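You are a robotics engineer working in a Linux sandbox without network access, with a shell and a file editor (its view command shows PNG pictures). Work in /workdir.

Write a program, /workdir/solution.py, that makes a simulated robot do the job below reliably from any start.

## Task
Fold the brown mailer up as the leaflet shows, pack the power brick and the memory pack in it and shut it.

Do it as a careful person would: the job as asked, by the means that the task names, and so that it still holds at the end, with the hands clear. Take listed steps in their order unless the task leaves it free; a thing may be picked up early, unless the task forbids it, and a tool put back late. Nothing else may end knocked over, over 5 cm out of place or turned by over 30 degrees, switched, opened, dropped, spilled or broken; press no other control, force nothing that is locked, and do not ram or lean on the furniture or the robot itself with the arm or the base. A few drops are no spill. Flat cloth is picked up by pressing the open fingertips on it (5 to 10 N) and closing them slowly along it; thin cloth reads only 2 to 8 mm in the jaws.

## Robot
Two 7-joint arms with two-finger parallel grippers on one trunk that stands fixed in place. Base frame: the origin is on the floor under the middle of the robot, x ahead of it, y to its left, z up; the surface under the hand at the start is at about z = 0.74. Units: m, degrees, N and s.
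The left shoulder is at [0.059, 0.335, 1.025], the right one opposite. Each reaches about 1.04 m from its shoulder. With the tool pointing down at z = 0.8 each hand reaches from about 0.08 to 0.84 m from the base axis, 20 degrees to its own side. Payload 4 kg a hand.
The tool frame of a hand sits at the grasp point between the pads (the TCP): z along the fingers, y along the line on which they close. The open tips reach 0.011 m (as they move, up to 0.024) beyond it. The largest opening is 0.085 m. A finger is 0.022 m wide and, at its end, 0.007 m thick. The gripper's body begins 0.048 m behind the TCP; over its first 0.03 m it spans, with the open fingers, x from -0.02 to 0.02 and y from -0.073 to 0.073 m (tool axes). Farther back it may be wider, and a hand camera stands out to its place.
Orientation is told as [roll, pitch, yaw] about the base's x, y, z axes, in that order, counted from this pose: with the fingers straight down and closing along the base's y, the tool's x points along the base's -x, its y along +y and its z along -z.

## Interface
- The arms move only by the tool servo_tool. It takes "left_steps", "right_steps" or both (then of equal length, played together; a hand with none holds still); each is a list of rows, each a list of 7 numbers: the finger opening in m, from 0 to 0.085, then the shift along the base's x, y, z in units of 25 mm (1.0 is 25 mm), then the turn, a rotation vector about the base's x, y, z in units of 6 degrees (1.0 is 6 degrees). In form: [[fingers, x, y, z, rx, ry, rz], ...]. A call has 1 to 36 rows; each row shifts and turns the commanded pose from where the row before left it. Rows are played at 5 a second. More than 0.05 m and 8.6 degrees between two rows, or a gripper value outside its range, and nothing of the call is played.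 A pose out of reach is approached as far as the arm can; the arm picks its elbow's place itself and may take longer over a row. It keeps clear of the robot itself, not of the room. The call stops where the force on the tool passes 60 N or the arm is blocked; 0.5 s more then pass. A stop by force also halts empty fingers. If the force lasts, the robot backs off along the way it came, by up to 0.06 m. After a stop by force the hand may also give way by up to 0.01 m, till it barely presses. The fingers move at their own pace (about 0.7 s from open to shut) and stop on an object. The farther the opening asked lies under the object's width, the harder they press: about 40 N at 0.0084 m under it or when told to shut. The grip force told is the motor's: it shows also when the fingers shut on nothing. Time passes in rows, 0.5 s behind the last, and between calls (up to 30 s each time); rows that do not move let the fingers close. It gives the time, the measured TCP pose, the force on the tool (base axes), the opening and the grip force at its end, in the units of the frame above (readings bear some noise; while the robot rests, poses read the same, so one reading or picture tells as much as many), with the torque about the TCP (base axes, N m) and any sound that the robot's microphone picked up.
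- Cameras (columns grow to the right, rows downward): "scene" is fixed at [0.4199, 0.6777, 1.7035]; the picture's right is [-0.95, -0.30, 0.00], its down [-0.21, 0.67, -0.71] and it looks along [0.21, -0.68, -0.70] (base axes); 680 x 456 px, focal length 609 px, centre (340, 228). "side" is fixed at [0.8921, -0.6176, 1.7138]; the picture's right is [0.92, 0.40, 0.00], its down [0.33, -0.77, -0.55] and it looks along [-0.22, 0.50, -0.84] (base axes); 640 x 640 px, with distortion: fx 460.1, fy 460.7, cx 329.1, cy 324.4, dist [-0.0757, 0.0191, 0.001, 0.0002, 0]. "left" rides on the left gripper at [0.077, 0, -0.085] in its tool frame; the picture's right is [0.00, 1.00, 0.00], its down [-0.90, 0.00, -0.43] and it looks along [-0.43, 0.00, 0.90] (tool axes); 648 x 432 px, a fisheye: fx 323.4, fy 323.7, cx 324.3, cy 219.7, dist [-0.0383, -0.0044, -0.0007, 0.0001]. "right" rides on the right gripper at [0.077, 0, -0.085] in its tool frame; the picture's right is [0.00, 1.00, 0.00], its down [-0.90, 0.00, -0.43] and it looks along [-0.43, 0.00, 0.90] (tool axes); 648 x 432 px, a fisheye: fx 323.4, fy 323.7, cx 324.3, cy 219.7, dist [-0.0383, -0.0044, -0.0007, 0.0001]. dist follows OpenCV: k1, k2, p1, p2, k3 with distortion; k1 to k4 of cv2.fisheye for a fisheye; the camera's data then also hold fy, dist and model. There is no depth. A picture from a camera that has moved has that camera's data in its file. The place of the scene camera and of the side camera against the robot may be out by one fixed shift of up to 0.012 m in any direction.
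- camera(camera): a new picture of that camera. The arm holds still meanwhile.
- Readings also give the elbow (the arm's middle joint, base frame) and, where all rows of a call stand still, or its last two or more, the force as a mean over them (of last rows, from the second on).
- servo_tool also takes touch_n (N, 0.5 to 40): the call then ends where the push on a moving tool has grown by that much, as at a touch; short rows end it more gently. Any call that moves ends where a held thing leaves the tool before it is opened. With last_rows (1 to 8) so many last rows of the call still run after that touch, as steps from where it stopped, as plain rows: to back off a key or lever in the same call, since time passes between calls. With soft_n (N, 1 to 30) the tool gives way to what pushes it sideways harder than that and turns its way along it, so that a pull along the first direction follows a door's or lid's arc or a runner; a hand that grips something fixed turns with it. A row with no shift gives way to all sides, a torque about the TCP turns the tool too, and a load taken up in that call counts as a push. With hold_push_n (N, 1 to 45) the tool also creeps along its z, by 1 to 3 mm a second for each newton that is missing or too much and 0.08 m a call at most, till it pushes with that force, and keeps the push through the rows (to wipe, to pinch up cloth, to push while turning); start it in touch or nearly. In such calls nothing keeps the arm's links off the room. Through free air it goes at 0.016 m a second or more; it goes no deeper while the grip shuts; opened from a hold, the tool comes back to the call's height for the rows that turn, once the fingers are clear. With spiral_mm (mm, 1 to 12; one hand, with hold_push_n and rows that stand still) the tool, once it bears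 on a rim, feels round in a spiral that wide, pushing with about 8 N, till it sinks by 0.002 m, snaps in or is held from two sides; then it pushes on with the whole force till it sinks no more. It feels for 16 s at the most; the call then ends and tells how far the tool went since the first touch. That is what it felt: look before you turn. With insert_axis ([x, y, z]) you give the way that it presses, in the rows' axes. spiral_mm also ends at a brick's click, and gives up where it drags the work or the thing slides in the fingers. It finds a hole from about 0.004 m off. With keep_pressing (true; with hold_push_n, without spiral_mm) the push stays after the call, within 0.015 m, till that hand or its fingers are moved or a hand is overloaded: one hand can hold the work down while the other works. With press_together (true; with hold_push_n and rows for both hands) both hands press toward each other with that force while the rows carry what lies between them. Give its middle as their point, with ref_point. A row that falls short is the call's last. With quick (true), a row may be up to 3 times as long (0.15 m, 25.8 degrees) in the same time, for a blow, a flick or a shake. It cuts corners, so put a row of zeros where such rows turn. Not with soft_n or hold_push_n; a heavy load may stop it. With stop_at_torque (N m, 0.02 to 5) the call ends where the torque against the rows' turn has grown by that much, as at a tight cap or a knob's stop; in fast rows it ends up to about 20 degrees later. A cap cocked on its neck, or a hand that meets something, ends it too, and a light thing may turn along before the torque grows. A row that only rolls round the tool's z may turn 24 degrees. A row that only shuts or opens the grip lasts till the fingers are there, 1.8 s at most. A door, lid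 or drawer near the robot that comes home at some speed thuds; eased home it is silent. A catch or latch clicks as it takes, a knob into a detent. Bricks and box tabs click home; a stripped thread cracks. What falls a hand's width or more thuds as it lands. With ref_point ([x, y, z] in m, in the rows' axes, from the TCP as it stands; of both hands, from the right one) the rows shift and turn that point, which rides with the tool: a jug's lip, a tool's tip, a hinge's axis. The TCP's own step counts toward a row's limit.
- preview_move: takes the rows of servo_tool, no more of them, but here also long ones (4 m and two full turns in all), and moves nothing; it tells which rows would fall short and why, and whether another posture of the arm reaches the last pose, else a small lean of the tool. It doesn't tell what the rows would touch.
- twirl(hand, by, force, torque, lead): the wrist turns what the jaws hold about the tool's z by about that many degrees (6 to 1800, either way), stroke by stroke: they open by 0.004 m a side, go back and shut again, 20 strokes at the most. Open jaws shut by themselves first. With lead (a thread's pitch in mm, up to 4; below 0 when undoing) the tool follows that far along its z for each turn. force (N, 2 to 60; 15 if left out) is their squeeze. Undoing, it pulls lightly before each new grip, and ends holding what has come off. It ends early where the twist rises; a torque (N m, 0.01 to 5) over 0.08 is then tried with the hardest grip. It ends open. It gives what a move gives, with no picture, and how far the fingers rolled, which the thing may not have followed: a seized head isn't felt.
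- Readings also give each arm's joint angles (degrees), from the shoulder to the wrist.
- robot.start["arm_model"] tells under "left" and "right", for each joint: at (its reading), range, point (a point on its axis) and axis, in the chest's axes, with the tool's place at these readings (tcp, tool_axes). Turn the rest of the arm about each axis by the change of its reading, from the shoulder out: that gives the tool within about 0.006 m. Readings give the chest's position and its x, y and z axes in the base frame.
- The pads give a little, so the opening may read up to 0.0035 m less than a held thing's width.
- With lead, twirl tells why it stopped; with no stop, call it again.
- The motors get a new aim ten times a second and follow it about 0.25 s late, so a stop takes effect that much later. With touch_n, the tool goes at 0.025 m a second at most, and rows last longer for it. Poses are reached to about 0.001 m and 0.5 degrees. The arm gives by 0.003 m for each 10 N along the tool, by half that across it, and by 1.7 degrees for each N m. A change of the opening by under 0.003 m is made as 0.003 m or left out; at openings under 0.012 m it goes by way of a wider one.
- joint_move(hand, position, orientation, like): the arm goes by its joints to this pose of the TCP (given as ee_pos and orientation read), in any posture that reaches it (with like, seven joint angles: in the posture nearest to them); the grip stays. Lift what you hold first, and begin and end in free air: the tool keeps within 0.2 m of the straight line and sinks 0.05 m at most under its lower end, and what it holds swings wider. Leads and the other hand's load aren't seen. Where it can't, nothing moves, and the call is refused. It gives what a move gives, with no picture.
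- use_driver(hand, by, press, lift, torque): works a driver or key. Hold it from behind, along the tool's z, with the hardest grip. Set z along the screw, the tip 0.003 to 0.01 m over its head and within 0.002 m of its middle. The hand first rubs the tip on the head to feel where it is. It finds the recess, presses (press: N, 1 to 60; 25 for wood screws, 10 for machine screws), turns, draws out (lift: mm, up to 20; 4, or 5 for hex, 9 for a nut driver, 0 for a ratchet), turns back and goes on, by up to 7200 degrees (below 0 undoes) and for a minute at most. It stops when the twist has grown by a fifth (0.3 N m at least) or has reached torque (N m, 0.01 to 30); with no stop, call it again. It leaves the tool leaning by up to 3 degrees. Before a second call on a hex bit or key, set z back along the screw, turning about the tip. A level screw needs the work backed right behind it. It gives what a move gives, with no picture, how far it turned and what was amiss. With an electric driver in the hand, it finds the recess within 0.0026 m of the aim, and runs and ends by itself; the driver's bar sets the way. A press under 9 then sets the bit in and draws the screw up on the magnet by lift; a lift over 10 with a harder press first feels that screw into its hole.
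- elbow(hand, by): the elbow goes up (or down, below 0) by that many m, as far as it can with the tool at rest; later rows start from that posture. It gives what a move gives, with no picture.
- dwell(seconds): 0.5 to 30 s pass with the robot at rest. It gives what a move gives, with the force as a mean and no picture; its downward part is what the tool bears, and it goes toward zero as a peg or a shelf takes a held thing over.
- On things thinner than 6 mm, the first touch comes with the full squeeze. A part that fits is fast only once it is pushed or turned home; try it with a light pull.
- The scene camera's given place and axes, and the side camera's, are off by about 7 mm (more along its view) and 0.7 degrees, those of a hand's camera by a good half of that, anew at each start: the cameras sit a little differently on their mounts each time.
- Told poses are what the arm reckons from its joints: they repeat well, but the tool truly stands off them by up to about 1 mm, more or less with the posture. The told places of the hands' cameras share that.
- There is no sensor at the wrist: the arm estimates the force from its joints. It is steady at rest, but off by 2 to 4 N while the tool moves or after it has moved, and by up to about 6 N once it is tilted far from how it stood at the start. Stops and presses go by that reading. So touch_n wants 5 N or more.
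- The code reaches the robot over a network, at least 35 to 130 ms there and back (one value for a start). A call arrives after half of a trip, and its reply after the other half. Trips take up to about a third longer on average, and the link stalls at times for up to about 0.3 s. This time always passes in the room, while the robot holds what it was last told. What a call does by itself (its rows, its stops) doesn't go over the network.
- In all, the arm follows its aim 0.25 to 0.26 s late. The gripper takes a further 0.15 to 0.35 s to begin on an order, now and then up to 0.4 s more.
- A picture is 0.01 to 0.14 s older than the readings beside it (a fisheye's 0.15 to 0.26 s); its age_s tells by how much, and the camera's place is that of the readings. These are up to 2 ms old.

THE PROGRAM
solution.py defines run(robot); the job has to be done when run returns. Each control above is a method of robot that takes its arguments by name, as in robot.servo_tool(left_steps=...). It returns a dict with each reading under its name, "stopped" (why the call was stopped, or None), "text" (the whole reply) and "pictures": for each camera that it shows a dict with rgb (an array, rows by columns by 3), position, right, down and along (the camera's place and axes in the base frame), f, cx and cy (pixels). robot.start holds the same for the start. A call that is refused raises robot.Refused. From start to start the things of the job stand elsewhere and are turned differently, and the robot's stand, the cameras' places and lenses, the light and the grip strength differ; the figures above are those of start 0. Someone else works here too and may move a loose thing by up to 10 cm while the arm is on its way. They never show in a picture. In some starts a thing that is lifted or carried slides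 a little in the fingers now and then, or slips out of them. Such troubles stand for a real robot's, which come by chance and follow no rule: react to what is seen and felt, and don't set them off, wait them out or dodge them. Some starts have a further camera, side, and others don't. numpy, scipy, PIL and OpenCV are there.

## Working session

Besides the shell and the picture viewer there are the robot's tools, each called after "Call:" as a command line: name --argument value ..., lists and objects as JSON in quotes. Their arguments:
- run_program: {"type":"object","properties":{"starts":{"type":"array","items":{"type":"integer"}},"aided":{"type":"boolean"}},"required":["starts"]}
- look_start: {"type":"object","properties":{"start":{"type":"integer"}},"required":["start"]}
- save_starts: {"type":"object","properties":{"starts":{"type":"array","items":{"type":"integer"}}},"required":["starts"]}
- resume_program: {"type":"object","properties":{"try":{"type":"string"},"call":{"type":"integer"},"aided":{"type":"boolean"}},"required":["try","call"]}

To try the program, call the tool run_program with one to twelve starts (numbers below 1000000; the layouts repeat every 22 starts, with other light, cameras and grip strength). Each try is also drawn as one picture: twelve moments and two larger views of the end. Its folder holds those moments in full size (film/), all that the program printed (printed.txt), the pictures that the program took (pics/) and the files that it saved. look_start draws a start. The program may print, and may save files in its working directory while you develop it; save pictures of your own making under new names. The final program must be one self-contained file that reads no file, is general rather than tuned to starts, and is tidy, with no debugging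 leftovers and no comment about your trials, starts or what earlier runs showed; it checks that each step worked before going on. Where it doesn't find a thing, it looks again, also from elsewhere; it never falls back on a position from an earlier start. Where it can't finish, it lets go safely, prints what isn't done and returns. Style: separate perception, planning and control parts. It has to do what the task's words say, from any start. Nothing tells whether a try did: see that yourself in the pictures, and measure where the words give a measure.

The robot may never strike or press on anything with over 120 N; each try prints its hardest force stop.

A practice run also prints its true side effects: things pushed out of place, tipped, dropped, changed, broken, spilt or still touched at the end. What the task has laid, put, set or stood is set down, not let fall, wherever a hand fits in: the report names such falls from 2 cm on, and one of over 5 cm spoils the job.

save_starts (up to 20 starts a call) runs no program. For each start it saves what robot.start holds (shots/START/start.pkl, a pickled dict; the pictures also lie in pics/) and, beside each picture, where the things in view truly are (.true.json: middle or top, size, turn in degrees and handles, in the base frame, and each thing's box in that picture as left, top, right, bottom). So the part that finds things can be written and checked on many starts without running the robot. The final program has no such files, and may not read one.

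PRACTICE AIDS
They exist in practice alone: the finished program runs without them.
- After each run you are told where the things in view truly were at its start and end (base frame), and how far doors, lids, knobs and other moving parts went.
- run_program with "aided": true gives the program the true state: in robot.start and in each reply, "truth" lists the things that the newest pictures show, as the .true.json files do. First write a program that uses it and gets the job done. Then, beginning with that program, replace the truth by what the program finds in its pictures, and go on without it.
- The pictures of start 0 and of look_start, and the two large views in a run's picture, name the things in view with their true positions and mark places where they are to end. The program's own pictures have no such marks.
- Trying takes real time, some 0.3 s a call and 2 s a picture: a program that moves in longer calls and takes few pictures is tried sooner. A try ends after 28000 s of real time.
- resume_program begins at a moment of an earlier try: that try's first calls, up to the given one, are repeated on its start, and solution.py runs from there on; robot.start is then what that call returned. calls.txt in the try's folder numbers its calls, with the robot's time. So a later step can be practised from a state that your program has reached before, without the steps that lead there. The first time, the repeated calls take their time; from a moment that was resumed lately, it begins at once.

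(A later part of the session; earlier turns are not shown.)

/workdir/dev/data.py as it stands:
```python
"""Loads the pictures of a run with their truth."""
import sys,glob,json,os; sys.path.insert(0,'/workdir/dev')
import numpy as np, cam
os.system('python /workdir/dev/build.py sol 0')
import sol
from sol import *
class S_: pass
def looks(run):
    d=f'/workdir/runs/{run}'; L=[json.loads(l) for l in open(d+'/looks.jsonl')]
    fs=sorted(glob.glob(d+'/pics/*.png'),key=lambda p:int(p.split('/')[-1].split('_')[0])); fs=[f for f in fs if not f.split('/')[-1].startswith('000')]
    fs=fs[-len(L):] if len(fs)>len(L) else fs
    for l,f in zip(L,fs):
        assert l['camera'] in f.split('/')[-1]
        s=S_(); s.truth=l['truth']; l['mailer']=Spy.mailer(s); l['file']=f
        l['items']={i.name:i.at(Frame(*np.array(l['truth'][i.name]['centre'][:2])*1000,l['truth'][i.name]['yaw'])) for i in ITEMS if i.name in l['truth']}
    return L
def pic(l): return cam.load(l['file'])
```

```bash
cd /workdir && cat parts/5_job.py dev/tail.py dev/build.py
```

```text
# ======================================================================================
# The job
# ======================================================================================

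TRIES = 3
WALLS = ("back", "front")


class Job:
    """The leaflet's steps in order; each is planned from a fresh look and checked afterward."""

    def __init__(self, robot):
        self.refused = robot.Refused
        self.arms, self.eyes = Arms(robot), Eyes()
        self.table, self.mailer, self.items = None, None, {}

    def stages(self):
        return [("finding the blank and the two things", self.survey),
                ("sliding the blank to the table's edge", self.slide_blank),
                ("raising the front wall", self.raise_front),
                ("raising the back wall", self.raise_back),
                ("folding the ears in", self.fold_ears),
                ("rolling the side walls over the ears", self.roll_side_walls),
                ("packing the two things", self.pack),
                ("folding the lid's wings", self.fold_wings),
                ("shutting the lid", self.shut)]

    # ---- looking

    def watch_poses(self):
        middle = middle_of(self.mailer) if self.mailer else (540, 20)
        return {hand: watch_pose(hand, middle) for hand in HANDS}

    def rest(self):
        for hand, pose in self.watch_poses().items():
            self.arms.play(travel(hand, *way_out(hand, self.arms.aims[hand], self.mailer), pose,
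                                  settle=2))

    def views(self, hands=HANDS):
        return [self.eyes.view(hand, self.arms.picture(hand)) for hand in hands]

    def views_from(self, hand, poses):
        """Pictures from each of the poses in turn."""
        for pose in poses:
            self.arms.play(travel(hand, pose, settle=2))
            yield from self.views([hand])

    def survey(self):
        self.arms.play(Move({hand: [pose] for hand, pose in self.watch_poses().items()},
                            settle=2, travel=True))
        for hand in HANDS:
            self.arms.take_posture(hand, USUAL_POSTURE)
        views = self.views()
        for hand in HANDS:
            views += self.views_from(hand, search_poses(hand))
        self.mailer = self.eyes.find_blank(views)
        if self.mailer is None:
            raise Trouble("the blank is not to be seen")
        for hand in HANDS:
            self.rest()
            views += self.views_from(hand, calibration_poses(hand, middle_of(self.mailer)))
        self.rest()
        self.mailer = self.eyes.calibrate(views, self.mailer)
        self.table = self.eyes.find_table(views, self.mailer)
        for item in ITEMS:
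            self.find(item, views)

    def look(self, expected=None):
        """Find the mailer anew; `expected` holds the angles of panels that were worked on."""
        self.rest()
        views = self.views()
        self.mailer = self.eyes.find_mailer(views, self.mailer, expected or {})
        return views

    def find(self, item, views):
        found = self.eyes.find_item(views, item, self.mailer)
        for hand in HANDS if found is None else ():
            found = found or self.eyes.find_item(list(self.views_from(hand, search_poses(hand))),
                                                 item, self.mailer)
            self.rest()
        if found is None:
            raise Trouble(f"the {item.name} is not to be seen")
        self.items[item.name] = found
        return found

    # ---- acting

    def postures_for(self, steps):
        """For each hand, the posture to take first (or None) and the margin that it leaves."""
        choices = {}
        for hand in HANDS:
            poses = route(steps, hand, self.arms.aims[hand], self.arms.heading(hand))
            choices[hand] = choose_posture(self.arms.models[hand], hand, self.arms.posture(hand),
                                           poses, self.table)
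        return choices

    def feasible(self, steps):
        return min(margin for _, margin in self.postures_for(steps).values()) > 15

    def carry_out(self, plan, subject, find_again):
        """Play `plan(subject)`; at a Look the rest is planned anew from what is seen."""
        steps = plan(subject)
        try:
            for hand, (posture, _) in self.postures_for(steps).items():
                if posture is not None:
                    self.arms.take_posture(hand, posture)
            for index in range(len(steps)):
                if isinstance(steps[index], Look):
                    steps = plan(find_again(self.views([steps[index].hand])))
                else:
                    self.arms.play(steps[index])
        except (Trouble, self.refused) as trouble:
            print(f"Trying again: {trouble}")
            self.arms.withdraw()

    def work_on_mailer(self, plan, expected=None, goal=None):
        def find_again(views):
            seen = self.eyes.find_mailer(views, self.mailer, {})
            if not seen.frame.near(self.mailer.frame, 8, 4):
                raise Trouble("the mailer has moved")
            return self.mailer.at(seen.frame)

        self.carry_out(plan, self.mailer, find_again)
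        self.mailer = self.mailer.at(goal or self.mailer.frame)
        return self.look(expected)

    def work_on_item(self, item, plans):
        """Carry out the first of the plans that the arms can follow; tell if there was one."""
        def find_again(views):
            seen = self.eyes.find_item(views, item, self.mailer)
            if seen is None or not seen.frame.near(item.frame, 30, 25):
                raise Trouble(f"the {item.name} has moved")
            return seen

        plan = next((plan for plan in plans if self.feasible(plan(item))), None)
        if plan:
            self.carry_out(plan, item, find_again)
            self.find(item, self.look())
        return plan is not None

    def bring(self, goal, distance=30, turn=10):
        for _ in range(TRIES):
            if self.mailer.frame.near(goal, distance, turn):
                return
            self.work_on_mailer(partial(plan_carry, goal=goal), goal=goal)
        if not self.mailer.frame.near(goal, 2 * distance, 2 * turn):
            raise Trouble("the mailer could not be brought into place")

    def fold(self, plan, expected, least, place=None):
        """Repeat a fold until each panel in `least` stands at that angle or more."""
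        for tries in range(TRIES + 1):
            if all(self.mailer.angle(panel) >= angle for panel, angle in least.items()):
                return
            if tries < TRIES:
                (place or partial(self.bring, work_frame(self.table)))()
                self.work_on_mailer(plan, expected)
        raise Trouble(f"the {' and the '.join(least)} did not stay folded")

    # ---- the stages

    def lay_aside(self, item, ground):
        others = [other.corners() for other in self.items.values() if other.name != item.name]
        place = parking_place(item, FreeRoom(ground + others), self.table)
        plans = [partial(plan_parking, place=place, heading=heading, lean=lean, flip=flip)
                 for lean in (0, 18, -18, 32, -32) for heading in (0, 180) for flip in (0, 180)]
        plans += [partial(plan_drawing_near, lean=lean) for lean in (30, 42, 54)]
        if not self.work_on_item(item, plans):
            raise Trouble(f"the {item.name} is out of reach")

    def slide_blank(self):
        goal = overhang_frame(self.table)
        for _ in range(14):
            arrived = self.mailer.frame.near(goal, 7, 3)
            strokes = [] if arrived else plan_slide(self.mailer.frame, goal, self.table)
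            ground = folding_ground([frame for _, frames in strokes for frame in frames], self.table)
            room = FreeRoom(ground)
            in_the_way = [item for item in self.items.values() if room.around(item) < 20]
            if in_the_way:
                self.lay_aside(in_the_way[0], ground)
            elif arrived:
                return
            else:
                nooks, frames = strokes[0]
                views = self.work_on_mailer(lambda _: plan_stroke(nooks, frames), goal=frames[-1])
                for item in ITEMS:
                    self.items[item.name] = (self.eyes.find_item(views, item, self.mailer)
                                             or self.items[item.name])
        raise Trouble("the blank did not get to the table's edge")

    def raise_front(self):
        self.fold(plan_front_wall, {"front": 78}, {"front": 60}, self.slide_blank)

    def raise_back(self):
        self.fold(plan_back_wall, {"back": 72}, {"back": 58},
                  partial(self.bring, sideways_frame(self.table), 20, 6))

    def fold_ears(self):
        for hand in HANDS[::-1]:
            ears = [f"{hand} {wall} ear" for wall in WALLS]
            self.fold(partial(plan_ears, hand=hand), dict.fromkeys(ears, 86),
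                      dict.fromkeys(ears, EAR_SQUARE))

    def roll_side_walls(self):
        for hand in HANDS[::-1]:
            self.fold(partial(plan_outer_wall, hand=hand), {f"{hand} outer": 45},
                      {f"{hand} outer": 30})
        for hand in HANDS[::-1]:
            wall = {f"{hand} outer": 90, f"{hand} top": 93, f"{hand} inner": 86}
            self.fold(partial(plan_inner_wall, hand=hand), {**wall, "front": 90, "back": 90},
                      {panel: angle - 12 for panel, angle in wall.items()})

    def packed(self, item):
        return (np.abs(self.mailer.frame.local(item.corners())[:, :2]) < (101, 66)).all()

    def put_in(self, item, x):
        item = self.find(item, self.look())
        for _ in range(2 * TRIES):
            if self.packed(item):
                return item
            self.bring(work_frame(self.table))
            plans = [partial(plan_packing, mailer=self.mailer, x=x, heading=heading, lean=lean)
                     for lean in (18, 28) for heading in (0, 180)]
            if not self.work_on_item(item, plans):
                self.lay_aside(item, folding_ground([], self.table))
            item = self.items[item.name]
        raise Trouble(f"the {item.name} did not get into the box")

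    def pack(self):
        memory = self.put_in(MEMORY, 16)
        for _ in range(TRIES):
            if self.mailer.frame.local(memory.corners())[:, 0].min() < 17:
                memory = self.find(MEMORY, self.work_on_mailer(partial(plan_nudge, memory, x=49)))
        self.put_in(BRICK, -16)

    def fold_wings(self):
        for hand in HANDS[::-1]:
            self.fold(partial(plan_wing, hand=hand), {f"{hand} wing": 91}, {f"{hand} wing": 84})

    def shut(self):
        self.fold(plan_flap, {"flap": 62}, {"flap": 45})
        self.fold(plan_lid, {"lid": 90, "flap": 90}, {"lid": 84})


def run(robot):
    job = Job(robot)
    stages = job.stages()
    for index, (name, stage) in enumerate(stages):
        try:
            stage()
        except (Trouble, robot.Refused) as trouble:
            print(f"Stopped: {trouble}. Not done: {', '.join(name for name, _ in stages[index:])}.")
            with suppress(Trouble, robot.Refused):
                job.arms.withdraw()
                job.rest()
            return
    print("The mailer is folded, packed and shut.")


# ---------------------------------------------------------------- development tail
import os, json, pickle, time, builtins, traceback, inspect
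_log = open('log.txt', 'w') if '/runs/' in os.getcwd() else None
def log(*a): builtins.print(*a, file=_log, flush=True)
def print(*a):
    builtins.print(*a)
    if _log: log('>>>', *a)
TRUE_NAMES = {'front wall': 'front', 'back wall': 'back', 'lid': 'lid', 'tuck flap': 'flap'}
for _h in HANDS:
    TRUE_NAMES.update({f'{_h} front ear': f'{_h} front ear', f'{_h} back ear': f'{_h} back ear', f'{_h} lid wing': f'{_h} wing',
                       f'{_h} outer wall': f'{_h} outer', f'{_h} wall top': f'{_h} top', f'{_h} inner wall': f'{_h} inner'})
def short(n): return ''.join(w[0] for w in n.split()).upper() if ' ' in n else n
def fmt(m): return f"({m.frame.x:.1f},{m.frame.y:.1f},{m.frame.yaw:.1f}) " + ' '.join(f'{short(k)}={v:.0f}' for k, v in m.angles.items() if abs(v) > 1.5)
class Spy:
    """Logs every call and keeps the truth."""
    def __init__(s, robot):
        s.robot, s.Refused, s.n, s.truth, s.last = robot, robot.Refused, 0, {}, robot.start
        start = robot.start
        if 'left_ee_pos' not in start: start = dict(robot.dwell(seconds=0.5))
        if 'arm_model' not in start:
            k = int(os.getcwd().split('start')[-1].split('_')[0].split('/')[0]) if _log else 0
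            start = dict(start, arm_model=pickle.load(open(f'/workdir/shots/{k % 22}/start.pkl', 'rb'))['arm_model'])
        s.start = s.last = start; s.note(start); s.looks = []
    def note(s, r):
        for t in r.get('truth') or []: s.truth[t['name'].replace('brown mailer ', '')] = dict(t, n=s.n)
    def mailer(s):
        m = s.truth['brown mailer']; A = [(0, 0)]; B = [m['centre'][:2]]
        for n, p in {'right outer wall': (103.3, 0), 'front wall': (0, -61.4), 'back wall': (0, 61.4), 'left outer wall': (-103.3, 0)}.items():
            t = s.truth.get(n)
            if t and t['n'] == m['n']: A.append(p); B.append(t['pivot'][:2])
        A = np.array(A, float); B = np.array(B) * 1000; yaw = m['yaw']
        if len(A) >= 4:
            a = A - A.mean(0); b = B - B.mean(0)
            yaw += np.clip(wrap(np.degrees(np.arctan2(np.sum(a[:, 0] * b[:, 1] - a[:, 1] * b[:, 0]), np.sum(a * b))) - yaw), -0.5, 0.5)
        c = B.mean(0) - rotation(UP * yaw)[:2, :2] @ A.mean(0)
        return Mailer(Frame(*c, yaw), {v: s.truth[k]['now'] for k, v in TRUE_NAMES.items() if k in s.truth})
    def __getattr__(s, name):
        f = getattr(s.robot, name)
        def call(**kw):
            try: r = f(**kw)
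            except s.Refused as e: log('   REFUSED', name, e); raise
            s.n += 1; s.note(r)
            if name == 'camera':
                if _log and s.truth:
                    with open('looks.jsonl', 'a') as o: o.write(json.dumps({'n': s.n, 'camera': kw['camera'], 'truth': s.truth, 'hands': {k: v for k, v in s.last.items() if k.split('_', 1)[-1] in ('ee_pos', 'orientation', 'gripper_width', 'joint angles')}}) + '\n')
                return r
            if _log:
                with open('calls.jsonl', 'a') as o: o.write(json.dumps({'n': s.n, 'name': name, 'kw': kw, 'r': {k: v for k, v in r.items() if k.split('_', 1)[-1] in ('ee_pos', 'orientation', 'gripper_width', 'joint angles', 'elbow', 'contact_force', 'stopped', 't')}, 'keys': [k for k in r if k not in s.start]}, default=lambda x: np.asarray(x).tolist()) + '\n')
            s.last = r; o = f"[{s.n}] {r['t']:.0f}s {name[:5]}"
            M = s.mailer() if 'brown mailer' in s.truth else None
            F = M.frame if M else BASE
            for h in HANDS:
                if h + '_steps' in kw or kw.get('hand') == h:
                    R = Rotation.from_euler('xyz', r[h + '_orientation'], degrees=True).as_matrix() @ TOOL_DOWN
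                    p = F.local(np.array(r[h + '_ee_pos']) * 1000 + R[:, 2] * fingertip_reach(r[h + '_gripper_width'] * 1000))
                    o += f" {h[0].upper()}{len(kw.get(h + '_steps', ''))}({p[0]:.0f},{p[1]:.0f},{p[2]:.0f}) f{np.round(np.array(r[h + '_contact_force']) @ F.axes).astype(int).tolist()} g{r[h + '_gripper_width'] * 1000:.0f} e{r[h + '_elbow'][1] * 1000:.0f}".replace(', ', ',')
            if M:
                t = fmt(M) + (f" tilt{s.truth['brown mailer']['tilt']}" if s.truth['brown mailer'].get('tilt') else '')
                new = [w for w in t.split() if w not in getattr(s, 'words_', None) or []] if 'words_' in s.__dict__ else t.split()
                s.words_ = t.split(); o += ' | ' + ' '.join(new)
            if _log: log(o)
            known = ('hardest press', 'stops so far', 'mean force', 'still pressing', 'ee_pos', 'orientation', 'contact_force', 'torque', 'gripper_', 'joint angles', 'elbow', 'chest', 't:')
            for l in r['text'].split('\n'):
                if not any(k in l.split(':')[0] + ':' for k in known) and 'allow a turn' not in l and l not in ('taken', ''): log('   !', l[:200])
            return r
        return call
TABLES = json.load(open('/workdir/dev/tables.json')) if os.path.exists('/workdir/dev/tables.json') else {}
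def err(a, b, k=1): return f'[{a.x - b.x:+.1f} {a.y - b.y:+.1f} {wrap(k * (a.yaw - b.yaw)) / k:+.1f}]'
class TruthEyes(Eyes):
    """TRUTH 1: the truth steers, 2: only compared."""
    spy = None; layout = 0
    def calibrate(s, views, blank):
        m = Eyes.calibrate(s, views, blank); t = s.spy.mailer(); log('  calibrated', err(m.frame, t.frame), json.dumps({h: np.round(v, 3).tolist() for h, v in s.mounts.items()})); return t if TRUTH == 1 else m
    def find_table(s, views, blank):
        t = Eyes.find_table(s, views, blank) if views else Table(*TABLES[str(s.layout)]); log('  table', np.round(t, 1).tolist()); return t
    def find_mailer(s, views, mailer, expected):
        t = s.spy.mailer()
        if _log:
            with open('finds.jsonl', 'a') as o: o.write(json.dumps({'n': s.spy.n, 'views': len(views), 'frame': [mailer.frame.x, mailer.frame.y, mailer.frame.yaw], 'angles': mailer.angles, 'expected': expected, 'mounts': {h: v.tolist() for h, v in s.mounts.items()}}) + '\n')
        if TRUTH == 1: log('  look', fmt(t)); return t
        m = Eyes.find_mailer(s, views, mailer, expected)
        log('  look', fmt(t), 'ERR', err(m.frame, t.frame), ' '.join(f'{short(k)}{m.angle(k) - v:+.0f}' for k, v in t.angles.items() if abs(m.angle(k) - v) > 2.5)); return m
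    def find_item(s, views, item, mailer):
        seen = Eyes.find_item(s, views, item, mailer) if views else None
        t = s.spy.truth.get(item.name)
        if t is None: log('  item', item.name, 'no truth', seen and (seen.frame.x, seen.frame.y)); return seen
        true = item.at(Frame(t['centre'][0] * 1000, t['centre'][1] * 1000, wrap(2 * t['yaw'], 2 * item.frame.yaw if item.frame else 0) / 2))
        log('  item', item.name, t['centre'], t['yaw'], t.get('tilt') or '', 'ERR', seen and err(seen.frame, true.frame, 2), np.round(getattr(s, 'score', 0), 2), 'narrow' if seen and seen.width < 30 else '')
        return true if TRUTH == 1 else seen
def layout_of_run():
    return int(re.search(r'start(\d+)', os.getcwd()).group(1)) % 22
def logged(job):
    for name in ('carry_out',):
        f = getattr(job, name)
        def g(plan, *a, f=f):
            log('==', getattr(getattr(plan, 'func', plan), '__name__', ''), {k: (round(v.x), round(v.y), round(v.yaw)) if isinstance(v, Frame) else v for k, v in getattr(plan, 'keywords', {}).items() if k != 'mailer'},
                {h: (None if q is None else np.round(q).astype(int).tolist(), round(m)) for h, (q, m) in job.postures_for(plan(a[0])).items()})
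            return f(plan, *a)
        setattr(job, name, g)
    return job
def run(robot, layout=None):
    spy = Spy(robot); job = logged(Job(spy)); t0 = time.time()
    if TRUTH:
        job.eyes = TruthEyes(); job.eyes.spy = spy; job.eyes.layout = layout_of_run() if layout is None else layout
    stages = job.stages()
    try:
        if FIRST:
            job.table = job.eyes.find_table(None, None); job.mailer = spy.mailer(); job.items = {i.name: job.eyes.find_item(None, i, None) for i in ITEMS if i.name in spy.truth}; job.look()
        for name, stage in stages[FIRST:LAST]:
            log('#####', name, f'real {time.time() - t0:.0f}s'); stage()
        log('##### END', f'real {time.time() - t0:.0f}s', fmt(job.mailer))
    except Exception:
        log(traceback.format_exc()); log('##### FAILED', f'real {time.time() - t0:.0f}s')
    return job
import sys,glob
# build.py final | dev [truth 0/1] [first] [last]
src=''.join(open(f).read() for f in sorted(glob.glob('/workdir/parts/*.py')))
a=sys.argv[1:]
if a[0]!='final':
    t,f,l=(list(map(int,a[1:]))+[1,0,9][len(a)-1:])
    src+=f'\nTRUTH,FIRST,LAST={t},{f},{l}\n'+open('/workdir/dev/tail.py').read()
open('/workdir/solution.py' if a[0] in('final','dev') else f'/workdir/dev/{a[0]}.py','w').write(src)
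```

```bash
cd /workdir && cat parts/1_perception.py
```

```text
# ======================================================================================
# Perception: pictures
# ======================================================================================

def ramp(values, zero, one):
    return np.clip((values - zero) / (one - zero), 0, 1)


def blurred(image, width=1.5):
    return cv2.GaussianBlur(image.astype(np.float32), (0, 0), width)


def unit(vectors):
    return vectors / np.maximum(np.linalg.norm(vectors, axis=-1, keepdims=True), 1e-9)


def mean_of_known(layers, weights=1.0):
    weights = np.isfinite(layers) * weights
    return (np.nan_to_num(layers) * weights).sum(0) / np.maximum(weights.sum(0), 1e-9)


class Grid:
    """Square cells on the table top; rows run along x."""

    def __init__(self, cell, x=(240, 1160), y=(-840, 840)):
        self.cell, self.corner = cell, np.array([x[0], y[0]], float)
        plane = np.mgrid[x[0]:x[1]:cell, y[0]:y[1]:cell].transpose(1, 2, 0)
        self.points = np.dstack([plane, np.full(plane.shape[:2], TABLE_TOP)])

    def drawn(self, outlines):
        """A mask of the cells that the outlines cover."""
        mask = np.zeros(self.points.shape[:2], np.uint8)
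        for outline in outlines:
            cells = (np.asarray(outline)[:, 1::-1] - self.corner[::-1]) / self.cell
            cv2.fillPoly(mask, [np.rint(16 * cells).astype(np.int32)], 1, shift=4)
        return mask


class View:
    """A hand camera's picture, sorted by colour into table, card, pale, teal and black.

    `mount` is how the camera really sits: a shift and a rotation vector in its own axes.
    """

    def __init__(self, hand, picture, mount):
        self.hand, self.mount = hand, mount
        self.told_place = 1000 * np.array(picture["position"], float)
        self.told_axes = np.array([picture[axis] for axis in ("right", "down", "along")], float)
        self.focal = np.array([picture["f"], picture["fy"]])
        self.centre = np.array([picture["cx"], picture["cy"]])
        self.distortion = np.r_[picture["dist"][::-1], 1]
        rows, columns = np.indices(picture["rgb"].shape[:2])
        self.blind = np.hypot(columns - self.centre[0], rows - self.centre[1]) > self.centre[0] - 10
        self.sort_colours(blurred(picture["rgb"], 0.7))
        self.mask_fingers()

    def sort_colours(self, rgb):
        """Redness is a hue that shadows leave alone; all measures count from the table's."""
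        red, green, blue = np.log(rgb + 4).transpose(2, 0, 1)
        glare = rgb[..., 0] > 246
        measures = np.array([blurred(green), blurred(red - blue),
                             blurred(red - green + 0.55 * (blue - green)), blurred(glare)])
        pixels = self.pixels(Grid(6, (470, 780), (-520, 500)).points)
        light, warmth, redness, glaring = (self.read(image, pixels) for image in measures)
        lit = light > np.nanpercentile(light, 80) - 0.9
        wooden = lit & (warmth > np.percentile(warmth[lit], 70) - 0.15) & (glaring < 0.05)
        table_redness = np.percentile(redness[wooden], 5) + 0.008
        wooden &= redness < table_redness + 0.025
        table = [np.median(light[wooden]), np.median(warmth[wooden]), table_redness]
        light, warmth, redness = measures[:3] - np.reshape(table, (3, 1, 1))
        warm = ramp(warmth, -0.17, -0.11) * ramp(light, -1.7, -1.4)
        self.light = green - table[0]
        self.wood = np.where(glare, ramp(warmth, -0.35, -0.3), warm * ramp(redness, 0.05, 0.02))
        self.card = ~glare * warm * ramp(redness, 0.015, 0.055) * ramp(redness, 0.2, 0.16)
        self.pale = (~glare * ramp(warmth, -0.13, -0.2) * ramp(light, -0.9, -0.7)
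                     * ramp(redness, -0.1, -0.05))
        self.teal = ramp(redness, -0.12, -0.3) * ramp(warmth, -0.4, -0.7) * ramp(light, -2.2, -1.8)
        self.black = ramp(self.light, -0.6, -1.1) * ramp(warmth, -0.05, -0.12) * (1 - self.teal)

    def mask_fingers(self):
        dark = cv2.morphologyEx(np.uint8(self.light < -1.1), cv2.MORPH_CLOSE, np.ones((1, 41)))
        blobs, _ = ndimage.label(dark & ~self.blind)
        fingers = np.isin(blobs, blobs[-1]) & (blobs > 0)
        fingers[:len(fingers) * 3 // 5] = False
        self.blind |= ndimage.binary_dilation(fingers, iterations=5)

    @property
    def place(self):
        return self.told_place + self.mount[:3] @ self.told_axes

    def pixels(self, points):
        """Where points of the base frame show in the picture."""
        rays = (points - self.place) @ (rotation(self.mount[3:]) @ self.told_axes).T
        aside = np.maximum(np.hypot(rays[..., 0], rays[..., 1]), 1e-9)
        angle = np.minimum(np.arctan2(aside, rays[..., 2]), 1.5)
        scale = angle * np.polyval(self.distortion, angle ** 2) / aside
        return self.centre + self.focal * rays[..., :2] * scale[..., None]

    def read(self, image, pixels):
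        """An image's values at these pixels; NaN where the picture does not show the room."""
        return ndimage.map_coordinates(np.where(self.blind, np.nan, image),
                                       [pixels[..., 1], pixels[..., 0]], order=1, cval=np.nan)

    def seen(self, image, points):
        return self.read(image, self.pixels(points))


# ======================================================================================
# Perception: fitting the mailer's edges to pictures
# ======================================================================================

def rim_samples(spacing=5.0):
    """Points along the outline of each flat panel: the panel's number, the place, the way out."""
    samples = []
    for number, panel in enumerate(PANELS.values()):
        corners = panel.outline
        outside = np.sign(cv2.contourArea(corners.astype(np.float32), oriented=True))
        for start, end in zip(corners, np.roll(corners, -1, 0)):
            count, (x, y) = int(np.linalg.norm(end - start) / spacing), unit(end - start)
            samples += [(number, *start + (end - start) * (step + 0.5) / count, 0,
                         outside * y, -outside * x, 0) for step in range(count)]
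    samples = np.array(samples)
    return samples[:, 0].astype(int), samples[:, 1:4], samples[:, 4:]


RIM_OWNERS, RIM_POINTS, RIM_OUTWARD = rim_samples()
BLANK_GRID = Grid(1, (-250, 250), (-135, 315))
PANEL_MASKS = np.array([BLANK_GRID.drawn([panel.outline]) for panel in PANELS.values()], bool)


def placements(mailer):
    """For all panels, the rotations and shifts from the flat blank to the base frame."""
    turns, shifts = zip(*(placement(name, mailer.angles) for name in PANELS))
    return mailer.frame.axes @ turns, mailer.frame.point(shifts)


def rim_of(mailer):
    turns, shifts = placements(mailer)
    return np.einsum("nij,nj->ni", turns[RIM_OWNERS], RIM_POINTS) + shifts[RIM_OWNERS]


def first_hits(mailer, eye, targets):
    """The panel (-1: none) that each ray from the eye meets first, and how far off."""
    turns, shifts = placements(mailer)
    origins, rays = np.einsum("pj,pji->pi", eye - shifts, turns)[:, None], unit(targets - eye) @ turns
    distances = -origins[..., 2] / np.where(np.abs(rays[..., 2]) < 1e-6, 1e-6, rays[..., 2])
    cells = np.rint((origins + distances[..., None] * rays)[..., :2] - BLANK_GRID.corner)
    x, y = np.clip(cells, 0, np.array(PANEL_MASKS.shape[1:]) - 1).astype(int).transpose(2, 0, 1)
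    distances[~PANEL_MASKS[np.arange(len(PANELS))[:, None], x, y] | (distances < 0)] = np.inf
    nearest = distances.min(0)
    return np.where(np.isfinite(nearest), distances.argmin(0), -1), nearest


class Edges(NamedTuple):
    """The rim samples that show in one view."""

    samples: np.ndarray
    offsets: np.ndarray
    pixels: np.ndarray
    normals: np.ndarray
    against_table: np.ndarray


def visible_edges(view, mailer):
    turns, _ = placements(mailer)
    points, faces = rim_of(mailer), turns[RIM_OWNERS, :, 2]
    outward = np.einsum("nij,nj->ni", turns[RIM_OWNERS], RIM_OUTWARD)
    along, rays = np.cross(faces, outward), points - view.place
    across, distances = unit(np.cross(rays, along)), np.linalg.norm(rays, axis=1)
    across *= np.sign(np.sum(across * outward, 1, keepdims=True))
    pixel = across * distances[:, None] / view.focal[0]
    inner, _ = first_hits(mailer, view.place, points - 1.5 * pixel)
    near, depths = first_hits(mailer, view.place, points + 2 * pixel)
    far, _ = first_hits(mailer, view.place, points + 6 * pixel)
    against_table = (near < 0) & (far < 0)
    bent = np.abs(np.sum(turns[near, :, 2] * faces, 1)) < cos(35)
    against_card = (near >= 0) & (near == far) & (depths > distances + np.where(bent, -8, 10))
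    shown = np.flatnonzero((inner == RIM_OWNERS) & (against_table | against_card))
    offsets = CARD / 2 * faces * np.sign(np.sum(faces * across, 1, keepdims=True))
    pixels = view.pixels(points + offsets)
    tangents = unit(view.pixels(points + offsets + along) - pixels)
    normals = view.pixels(points + offsets + across) - pixels
    normals = unit(normals - tangents * np.sum(normals * tangents, 1, keepdims=True))
    return Edges(shown, offsets[shown], pixels[shown], normals[shown], against_table[shown])


def edge_strengths(view, edges, reach):
    """How well an edge shows, from 0 to 1, at each whole pixel up to `reach` beside its place."""
    steps = np.arange(-reach - 2, reach + 3)[:, None, None]
    tangents = edges.normals[:, ::-1] * [1, -1]
    pixels = edges.pixels + steps * edges.normals + np.reshape([-1.2, 1.2], (2, 1, 1, 1)) * tangents
    card, light = (view.read(image, pixels).mean(0) for image in (view.card, view.light))
    outline = card[:-4] - card[4:]
    shading = np.abs(light[1:-3] - light[3:-1])
    shading = np.minimum(card[:-4], card[4:]) * shading / (shading + 0.06)
    return np.where(edges.against_table, outline, shading).T


def edge_matches(view, edges, reach):
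    """How far beside its place each edge is found, and the weight that the find deserves."""
    strengths = np.nan_to_num(edge_strengths(view, edges, reach), nan=-1.0)
    steps = np.arange(-reach, reach + 1)
    best = np.argmax(strengths * np.exp(-0.5 * (steps / reach) ** 2), 1)
    peak = strengths[np.arange(len(best)), best]
    close = np.abs(steps - steps[best, None]) <= 2
    masses = close * np.maximum(strengths - 0.5 * peak[:, None], 0) + 1e-9
    weights = ramp(peak, 0.3, 0.7) * ~(close & (strengths == -1)).any(1)
    return masses @ steps / masses.sum(1), weights * np.where(edges.against_table, 1, 0.5)


def fit(views, build, spreads, reaches):
    """The changes from the first guess that lay the mailer's edges on those in the pictures.

    `build(changes)` gives the mailer and may adjust the views; `spreads` are the changes'
    likely sizes.  One more unknown takes up an outline that shows too wide or too narrow.
    """
    spreads = np.r_[spreads, 0.7]
    changes = np.zeros(len(spreads))
    for reach in reaches:
        mailer = build(changes[:-1])
        edges = [visible_edges(view, mailer) for view in views]
        found, weights = np.hstack([edge_matches(*pair, reach) for pair in zip(views, edges)])

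        def displacements(trial):
            rim = rim_of(build(trial[:-1]))
            return np.concatenate([
                np.sum((view.pixels(rim[shown.samples] + shown.offsets) - shown.pixels)
                       * shown.normals, 1) + trial[-1] * shown.against_table
                for view, shown in zip(views, edges)])

        present = displacements(changes)
        slopes = np.array([displacements(changes + nudge) - present
                           for nudge in 0.01 * np.eye(len(changes))]).T / 0.01
        step = np.zeros(len(changes))
        for tolerance in np.geomspace(reach, max(0.7, reach / 6), 6):
            misfit = found - present - slopes @ step
            weighted = slopes.T * weights / (1 + (misfit / tolerance) ** 2) ** 2 / 2
            step = np.linalg.solve(weighted @ slopes + np.diag(spreads ** -2.0),
                                   weighted @ (found - present) - changes / spreads ** 2)
        changes += step
    return build(changes[:-1])


def shifted(mailer, changes):
    frame = mailer.frame
    return mailer.at(Frame(*np.array([frame.x, frame.y, frame.yaw]) + changes))


def best_match(evidence, grid, outlines_at, yaws, rim):
    """Where a shape lies on a map that is positive on it and negative round it.

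    Gives the frame and the score, which is 1 for a perfect match.
    """
    reach = np.linalg.norm(np.vstack(outlines_at(BASE))[:, :2], axis=1).max() + rim
    size = grid.cell * np.ceil(reach / grid.cell)
    stencil = Grid(grid.cell, (-size, size + 0.1), (-size, size + 0.1))
    best, evidence = (-np.inf, None), blurred(evidence, 2.5 / grid.cell)
    for yaw in yaws:
        inside = stencil.drawn(outlines_at(Frame(0, 0, yaw)))
        around = (ndimage.distance_transform_edt(1 - inside) * grid.cell <= rim) & (inside == 0)
        kernel = np.float32(inside) - around
        scores = cv2.filter2D(evidence, -1, kernel / np.abs(kernel).sum(),
                              borderType=cv2.BORDER_CONSTANT)
        cell = np.unravel_index(np.argmax(scores), scores.shape)
        best = max(best, (scores[cell], Frame(*grid.points[cell][:2], yaw)), key=lambda pair: pair[0])
    return best[1], best[0]


# ======================================================================================
# Perception: what is where
# ======================================================================================

def falls_at(profile, places, start, level):
    """The place where a profile, followed on from `start`, first falls under `level`."""
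    first = np.argmin(np.abs(places - start))
    under = np.flatnonzero(profile[first:] < level)
    if len(under) == 0 or under[0] == 0:
        raise Trouble("the table's edges are not to be seen")
    pair = [first + under[0], first + under[0] - 1]
    return np.interp(level, profile[pair], places[pair])


class Eyes:
    def __init__(self):
        self.mounts = {hand: np.zeros(6) for hand in HANDS}

    def view(self, hand, picture):
        return View(hand, picture, self.mounts[hand])

    def find_blank(self, views):
        grid = Grid(6, (150, 1000), (-700, 700))
        evidence = mean_of_known([view.seen(view.card - view.wood, grid.points) for view in views])
        frame, score = best_match(evidence, grid, lambda at: list(Mailer(at, {}).outlines().values()),
                                  range(-180, 180, 4), 25)
        if score < 0.4:
            return None
        return fit(views, partial(shifted, Mailer(frame, {})), (30, 30, 10), (14, 8, 5))

    def calibrate(self, views, blank):
        """Learn from views of the flat blank how the cameras sit; tell where the blank lies."""
        def build(changes):
            for hand, mount in zip(HANDS, changes[3:].reshape(2, 6)):
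                self.mounts[hand][:] = mount
            return shifted(blank, changes[:3])

        return fit(views, build, np.r_[30, 30, 10, np.tile(np.repeat([3, 0.4], 3), 2)], (12, 7, 4, 4))

    def find_table(self, views, blank):
        grid = Grid(3)
        x, y = grid.points[:, 0, 0], grid.points[0, :, 1]
        wood, teal, pale = (np.array([view.seen(getattr(view, colour), grid.points) for view in views])
                            for colour in ("wood", "teal", "pale"))
        covered = grid.drawn(blank.outlines().values()) | (mean_of_known(teal) > 0.2)
        bare = np.where(ndimage.binary_dilation(covered, iterations=4), np.nan, wood)
        over = np.array([view.place[0] > 470 for view in views])
        rows = mean_of_known(bare[over][:, :, np.abs(y) < 480].transpose(0, 2, 1).reshape(-1, len(x)))
        front = falls_at(rows[::-1], x[::-1], 560, 0.45)
        columns = mean_of_known(bare[:, (x > front + 30) & (x < front + 420)].reshape(-1, len(y)))
        leaflet = ndimage.binary_opening(mean_of_known(pale) > 0.5, np.ones((2, 30)))
        rows = leaflet[:, np.abs(y) < 400].any(1) & (x > front + 350)
        return Table(front, x[np.argmax(rows)] if rows.any() else front + 480,
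                     falls_at(columns[::-1], y[::-1], -480, 0.7), falls_at(columns, y, 400, 0.5))

    def find_item(self, views, item, mailer):
        """The item where it lies, on its broad side or on its narrow one; None if not seen."""
        def marked(view):
            colour = cv2.morphologyEx(getattr(view, item.colour), cv2.MORPH_OPEN, np.ones((3, 3)))
            close = cv2.dilate(colour, np.ones((17, 17)))
            plain = np.minimum(view.wood + view.card, 1)
            if item.colour == "black":
                surround = cv2.dilate(blurred(view.light), np.ones((15, 15)))
                plain = plain * (1 - close * ramp(view.light - surround, -0.45, -0.75))
            return (1 - plain) * close - plain

        def footprint(grid, height):
            """An item shows both over and on each cell that it covers."""
            layers = [np.where(hidden_by(mailer, view, grid), np.nan,
                               np.minimum(*(view.seen(mark, grid.points + z * UP) for z in (1, height))))
                      for view, mark in zip(views, marks)]
            distances = [np.linalg.norm(grid.points - view.place, axis=2) for view in views]
            return mean_of_known(layers, (400 / np.array(distances)) ** 6)

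        def match(shape, grid, yaws):
            return best_match(footprint(grid, shape.height), grid,
                              lambda at: [shape.at(at).corners()], yaws, 12)

        marks = [marked(view) for view in views]
        frame, _ = match(item, Grid(5, (280, 1100), (-720, 720)), range(0, 180, 15))
        grid = Grid(1.5, (frame.x - 85, frame.x + 85), (frame.y - 85, frame.y + 85))
        shapes = [item, item._replace(width=item.height, height=item.width)]
        matches = [match(shape, grid, np.arange(-14, 15, 2) + frame.yaw) for shape in shapes]
        best = int(matches[1][1] > matches[0][1] + 0.05)
        frame, score = matches[best]
        self.score = [m[1] for m in matches]
        if score < 0.4:
            return None
        yaw = frame.yaw if item.frame is None else wrap(2 * frame.yaw, 2 * item.frame.yaw) / 2
        return shapes[best].at(Frame(frame.x, frame.y, yaw))


def hidden_by(mailer, view, grid):
    """The cells that raised panels hide from the camera."""
    shadows = []
    for outline in mailer.outlines().values():
        heights = outline[:, 2:] - TABLE_TOP
        if heights.max() > 12:
            eye_height = view.place[2] - TABLE_TOP
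            stretch = eye_height / np.maximum(eye_height - heights, 30)
            shadows.append(view.place + (outline - view.place) * stretch)
    return grid.drawn(shadows) > 0
```

```bash
cd /workdir && cat dev/tables.json; echo; cat dev/dry.py; cat dev/margins.py; sed -n '/##### folding the ears/,/##### rolling/p' runs/051_start4/log.txt | cut -c1-220 | head -70
```

```text
{"0": [463.2755684367151, 975.0, -753.2725183874729, 528.8814878885173], "1": [363.6303570006301, 888.0, -700.3292323031206, 583.0053531239481], "2": [413.9468994668085, 906.0, -597.3606846108164, 683.1081645116113], "3": [363.8394909358025, 885.0, -752.4153127638482, 529.8059615705582], "4": [313.5156456975207, 834.0, -547.1314996081057, 730.6947105818322], "5": [415.4366162891573, 924.0, -697.8214013358859, 576.3311531271509], "6": [313.8818454349219, 807.0, -597.9722351706508, 679.4234680108231], "7": [461.2195871692492, 963.0, -656.0751222359482, 628.559762457196], "8": [363.86864970646104, 864.0, -596.7027355749873, 681.4261169701424], "9": [314.50597652993537, 810.0, -747.8824110828749, 528.0213896839837], "10": [412.5698065611287, 903.0, -601.3465191757489, 683.0752537402981], "11": [400, 880, -650, 600], "12": [400, 880, -650, 600], "13": [400, 880, -650, 600], "14": [400, 880, -650, 600], "15": [400, 880, -650, 600], "16": [400, 880, -650, 600], "17": [400, 880, -650, 600], "18": [400, 880, -650, 600], "19": [400, 880, -650, 600], "20": [400, 880, -650, 600], "21": [400, 880, -650, 600]}
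"""Dry run of the whole job on a kinematic stand-in."""
import sys; sys.path.insert(0,'/workdir/dev')
from data import *
import sol, model as MM, pickle, time
from builtins import print
from fake import Fake
import fake
SAM={n:MM.samples(p.outline,8) for n,p in PANELS.items()}
def cloud(m):
    T,S=placements(m); return np.vstack([SAM[n]@T[i].T+S[i] for i,n in enumerate(PANELS)]),np.concatenate([[n]*len(SAM[n]) for n in PANELS])
def hh(a,b):
    o=[]
    for k,B in MM.boxes(a.opening).items():
        G=np.stack(np.meshgrid(*[np.linspace(x,y,max(2,int((y-x)/12)+1)) for x,y in B]),-1).reshape(-1,3); o.append((k,G))
    names=np.concatenate([[k]*len(G) for k,G in o]); P=(np.vstack([G for k,G in o])@a.attitude.T+a.point-b.point)@b.attitude; best=(1e9,'')
    for k,B in MM.boxes(b.opening).items():
        d=MM.sdf(B,P); best=min(best,(d.min(),names[d.argmin()]+'/'+k))
    return round(best[0]),best[1]
def dry(k,verbose=False):
    tr={}
    for c in ('scene','side','left','right'):
        for t in json.load(open(f'/workdir/shots/{k}/pics/000_{c}.true.json'))['things']: tr[t['name']]=t
    fr=lambda n:Frame(*np.array(tr[n]['centre'][:2])*1000,tr[n]['yaw'])
    W=S_(); W.m=Mailer(fr('brown mailer'),{}); W.items={i.name:i.at(fr(i.name)) for i in ITEMS}; W.tag='survey'; notes={}; seq=[]
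    robot=Fake(k,verbose=False); job=Job(robot); A=job.arms
    class E:
        view=lambda s,h,p:None
        find_blank=lambda s,*a:W.m
        calibrate=find_blank
        find_table=lambda s,*a:Table(*TABLES[str(k)])
        def find_mailer(s,v,m,e): W.m=m.folded(e); return W.m
        def find_item(s,v,i,m): return W.items[i.name]
    job.eyes=E(); A.check_grips=lambda:None; A.press=lambda h,p:A.move(move(h,p))
    W.free=True; mv=A.move; W.cloud=None
    def note(key,val,text):
        if key not in notes or val<notes[key][0]: notes[key]=(val,text)
    def checked(step,*a):
        rows,_=rows_of(step,A.aims,{h:A.heading(h) for h in HANDS}); n=len(next(iter(rows.values())))
        P,names=cloud(W.m)
        for i in range(0,n):
            ps={h:rows[h][i] if h in rows else A.aims[h] for h in HANDS}
            if np.linalg.norm(ps['left'].point-ps['right'].point)<330 and i%2==0:
                d,txt=hh(ps['left'],ps['right'])
                if d<33: note((W.tag,'hands'),d,txt+f" row{i}/{n} "+' '.join(str(np.round(W.m.frame.local(ps[h].point)).astype(int)) for h in HANDS))
            for h in rows:
                p=ps[h]; B=MM.boxes(p.opening)
                if step.travel and W.free:
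                    Q=(P-p.point)@p.attitude; near=np.linalg.norm(Q-[0,0,-100],axis=1)<230
                    for b in B if near.any() else ():
                        d=MM.sdf(B[b],Q[near])
                        if d.min()<12 and not(b.startswith(('pad','dist')) and i>n-4): note((W.tag,h,'card'),round(d.min()),f'{b} {names[near][d.argmin()]} row{i}/{n}')
                for it in W.items.values():
                    if it.name in W.tag or job.packed(it) if job.mailer else True: continue
                    Q=(np.vstack([np.linspace(it.corners(z),np.roll(it.corners(z),1,0),6).reshape(-1,3) for z in (0,it.height)])-p.point)@p.attitude
                    if np.linalg.norm(Q,axis=1).min()<300:
                        d=min(MM.sdf(b,Q).min() for b in B.values())
                        if d<15: note((W.tag,h,it.name),round(d),'')
        n0=len(robot.issues); mv(step,*a)
        for t in robot.issues[n0:]:
            w=t.split()
            if float(w[2])>1 or float(w[4].split('(')[0])<3 or float(w[10])<0.12: note((W.tag,w[0],'arm'),-float(w[2]),' '.join(w[1:20])[:95])
        if not step.travel: W.free=W.tag.split()[0] in('plan_packing','plan_parking','plan_nudge','plan_stroke')
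    A.move=checked; co=job.carry_out; tp=A.take_posture
    def posture(h,q): seq.append('J'+h[0]); tp(h,q)
    A.take_posture=posture
    pl=A.play
    def play(step):
        pl(step)
        if isinstance(step,Press): W.free=True
    A.play=play
    def carry_out(plan,subject,again):
        kw=getattr(plan,'keywords',{}); name=getattr(plan,'func',plan).__name__.replace('<lambda>','plan_stroke'); W.free=True
        W.tag=name+' '+kw.get('hand','')+(subject.name if isinstance(subject,Item) else ''); m=min(x[1] for x in job.postures_for(plan(subject)).values())
        seq.append(W.tag[5:].strip().replace('power ','').replace(' pack','')+(f'({m:.0f})' if m<35 else ''))
        co(plan,subject,again); it=subject
        if name=='plan_parking': W.items[it.name]=it.at(kw['place']); seq[-1]+=f"→{kw['place'].x:.0f},{kw['place'].y:.0f}"
        if name=='plan_drawing_near': a=azimuth(hand_for(it),it.frame); W.items[it.name]=it.at(Frame(it.frame.x-130*cos(a),it.frame.y-130*sin(a),it.frame.yaw))
        if name in('plan_packing','plan_nudge'):
            it=it if name=='plan_packing' else plan.args[0]; W.items[it.name]=it.at(Frame(*W.m.frame.point((kw['x'],4,0))[:2],W.m.frame.yaw+90))
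    job.carry_out=carry_out; lk=job.look
    def look(e=None): W.m=job.mailer.folded(e or {}); W.free=True; W.tag='after '+W.tag; return lk(e)
    job.look=look
    try:
        for i,(name,stage) in enumerate(job.stages()):
            stage()
            if i==int(os.environ.get('UPTO',99)): break
    except Trouble as t: seq.append(f'TROUBLE {t}')
    print(k,f'{robot.t:.0f}s',' | '.join(seq if verbose else [s for s in seq if '(' in s or s[0] in 'JT' or s.split()[0] in('stroke','parking','drawing_near')]))
    for key,v in notes.items(): print('    ',key,*v)
if __name__=='__main__':
    for a in sys.argv[1:]: dry(int(a),len(sys.argv)==2)
import sys; sys.path.insert(0,'/workdir/dev')
from data import *
from builtins import print
from fake import Fake
np.set_printoptions(linewidth=200,suppress=True)
def terms(arm,hand,postures,poses,table):
    T=[];Q=[]
    for pose in poses:
        postures, miss, joints = arm.follow(postures, pose)
        elbow, wrist = joints[:, 3], joints[:, 5]
        links = np.concatenate([np.linspace(joints[:, 1], elbow, 5), np.linspace(elbow, wrist, 5)])
        T.append([100 - 40 * miss,4 * np.minimum(postures - arm.limits[:, 0], arm.limits[:, 1] - postures).min(1),45 + 1.5 * np.abs(postures[:, 5]),links[:, :, 1].min(0) - table.right - 55,700 - elbow[:, 1],-SIDE[hand] * elbow[:, 1] - 70,elbow[:, 2] - TABLE_TOP - 200,np.linalg.norm(links[:, :, :2] - STAND_POST, axis=2).min(0) - 90]); Q.append(postures)
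    return np.array(T),np.array(Q)
def show(k,steps,m,hands=HANDS):
    job=Job(Fake(k,verbose=False)); job.table=Table(*TABLES[str(k)]); job.mailer=m
    for h in hands:
        w=job.watch_poses()[h]; arm=job.arms.models[h]; P=route(steps,h,w,0); q=arm.swivels(USUAL_POSTURE,w); T,Q=terms(arm,h,q,P,job.table)
        M=T.min(0).min(0)
        for i in np.argsort(-M)[:3]:
            r,t=np.unravel_index(T[:,:,i].argmin(),T.shape[:2]); print(k,h,i,round(M[i]),'miss lim q6 wall ely elin elz post'.split()[t],f'row {r}/{len(P)}',np.round(q[i]),np.round(Q[r,i]))
if __name__=='__main__':
  for k in (0,4):
    t=Table(*TABLES[str(k)]); F=work_frame(t); A={'front':78,'back':72,'left outer':45,'right outer':45,**{f'{h} {w} ear':86 for h in HANDS for w in WALLS}}
    m=Mailer(F,A); show(k,plan_inner_wall(m,'right'),m); m=m.folded({'front':90,'back':90}); show(k,plan_inner_wall(m,'left'),m)
##### folding the ears in real 310s
== plan_carry {'goal': (550, 113, -90)} {'left': (None, 100), 'right': ([-27, 14, -74, 108, 36, 56, -62], 37)}
[106] 262s joint R0(-51,-147,270) f[0,0,1] g0 | 
   ! hardest press of base, trunk or arm so far: 49 N
[107] 264s servo R7(-0,-83,102) f[1,1,0] g45 | (495.2,-3.8,0.0)
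   ! hardest press of base, trunk or arm so far: 49 N
[108] 265s servo R5(-0,-66,21) f[3,1,0] g45 | 
   ! hardest press of base, trunk or arm so far: 49 N
[109] 268s servo R5(-0,-66,19) f[0,1,1] g3 | (495.6,-3.8,-0.1)
   ! hardest press of base, trunk or arm so far: 49 N
[110] 274s servo R26(1,-65,20) f[1,0,0] g3 | (548.6,112.2,-90.2) front=77 back=71 tilt1
   ! hardest press of base, trunk or arm so far: 49 N
[111] 274s servo R1(1,-65,19) f[1,1,0] g3 | (549.2,112.8,-90.0) front=78
   ! hardest press of base, trunk or arm so far: 49 N
[112] 276s servo R4(1,-66,21) f[1,0,0] g45 | 
   ! hardest press of base, trunk or arm so far: 49 N
[113] 278s servo R3(1,-83,103) f[-1,2,0] g45 | 
   ! hardest press of base, trunk or arm so far: 49 N
[114] 279s servo R2(1,-99,176) f[0,2,0] g45 | 
   ! hardest press of base, trunk or arm so far: 49 N
[115] 280s servo L6(-197,-29,270) f[0,0,-1] g0 | 
   ! hardest press of base, trunk or arm so far: 49 N
[116] 285s servo R21(263,-29,270) f[0,1,1] g0 | (549.0,112.8,-90.0)
   ! hardest press of base, trunk or arm so far: 49 N
  look (549.0,112.8,-90.0) front=78 back=71
== plan_ears {'hand': 'right'} {'left': (None, 100), 'right': ([48, 12, 25, 100, 5, 48, -28], 24)}
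[119] 290s joint R0(263,-29,270) f[-1,2,0] g0 | 
   ! hardest press of base, trunk or arm so far: 49 N
[120] 294s servo L17(-55,-6,18) f[0,0,0] g0 | (549.2,112.8,-90.0)
   ! hardest press of base, trunk or arm so far: 49 N
[121] 296s servo L6(-56,-5,5) f[-2,-4,13] g0 | (549.2,112.4,-90.1)
   ! hardest press of base, trunk or arm so far: 49 N
[122] 297s servo L4(-56,-6,5) f[-3,-6,27] g0 | (549.4,112.4,-90.3)
   ! hardest press of base, trunk or arm so far: 49 N
[123] 298s servo L3(-56,-6,5) f[-1,-2,24] g0 | 
   ! hardest press of base, trunk or arm so far: 49 N
  look (549.4,112.4,-90.3) front=78 back=71
[125] 303s servo R19(144,95,8) f[3,2,5] g0 | 
   ! hardest press of base, trunk or arm so far: 49 N
[126] 308s servo R20(67,38,25) f[-1,1,0] g0 | back=67 RBE=147
   ! hardest press of base, trunk or arm so far: 49 N
[127] 313s dwell | 
   ! hardest press of base, trunk or arm so far: 49 N
[128] 317s servo R12(126,31,28) f[2,3,0] g0 | (549.6,112.4,-90.3) RBE=85
   ! hardest press of base, trunk or arm so far: 49 N
[129] 318s servo R3(148,30,45) f[1,2,1] g0 | (549.4,112.2,-90.2)
   ! the right upper arm leant on something, up to 25 N
   ! hardest press of base, trunk or arm so far: 49 N
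   ! stops so far: 1
   ! stopped in row 3 (right hand): the arm was blocked (upper arm on something outside); the commanded pose is now the measured one
>>> Trying again: stopped in row 3 (right hand): the arm was blocked (upper arm on something outside); the commanded pose is now the measured one
[130] 319s servo R4(148,31,45) f[2,3,1] g0 | 
   ! hardest press of base, trunk or arm so far: 49 N
   ! stops so far: 1
[131] 320s servo R5(147,17,54) f[0,5,0] g0 | (549.6,113.0,-90.2)
   ! the right upper arm leant on something, up to 46 N
   ! hardest press of base, trunk or arm so far: 49 N
   ! stops so far: 2
   ! stopped in row 3 (right hand): the arm was blocked (upper arm on something outside); the commanded pose is now the measured one
Traceback (most recent call last):
  File "solution.py", line 1715, in carry_out
    self.arms.play(steps[index])
    ~~~~~~~~~~~~~~^^^^^^^^^^^^^^
  File "solution.py", line 1506, in play
    self.move(step)
    ~~~~~~~~~^^^^^^
  File "solution.py", line 1522, in move
    played = self.servo({hand: poses[first:first + MOST_ROWS] for hand, poses in rows.items()})
  File "solution.py", line 1556, in servo
    raise Trouble(stopped)
```

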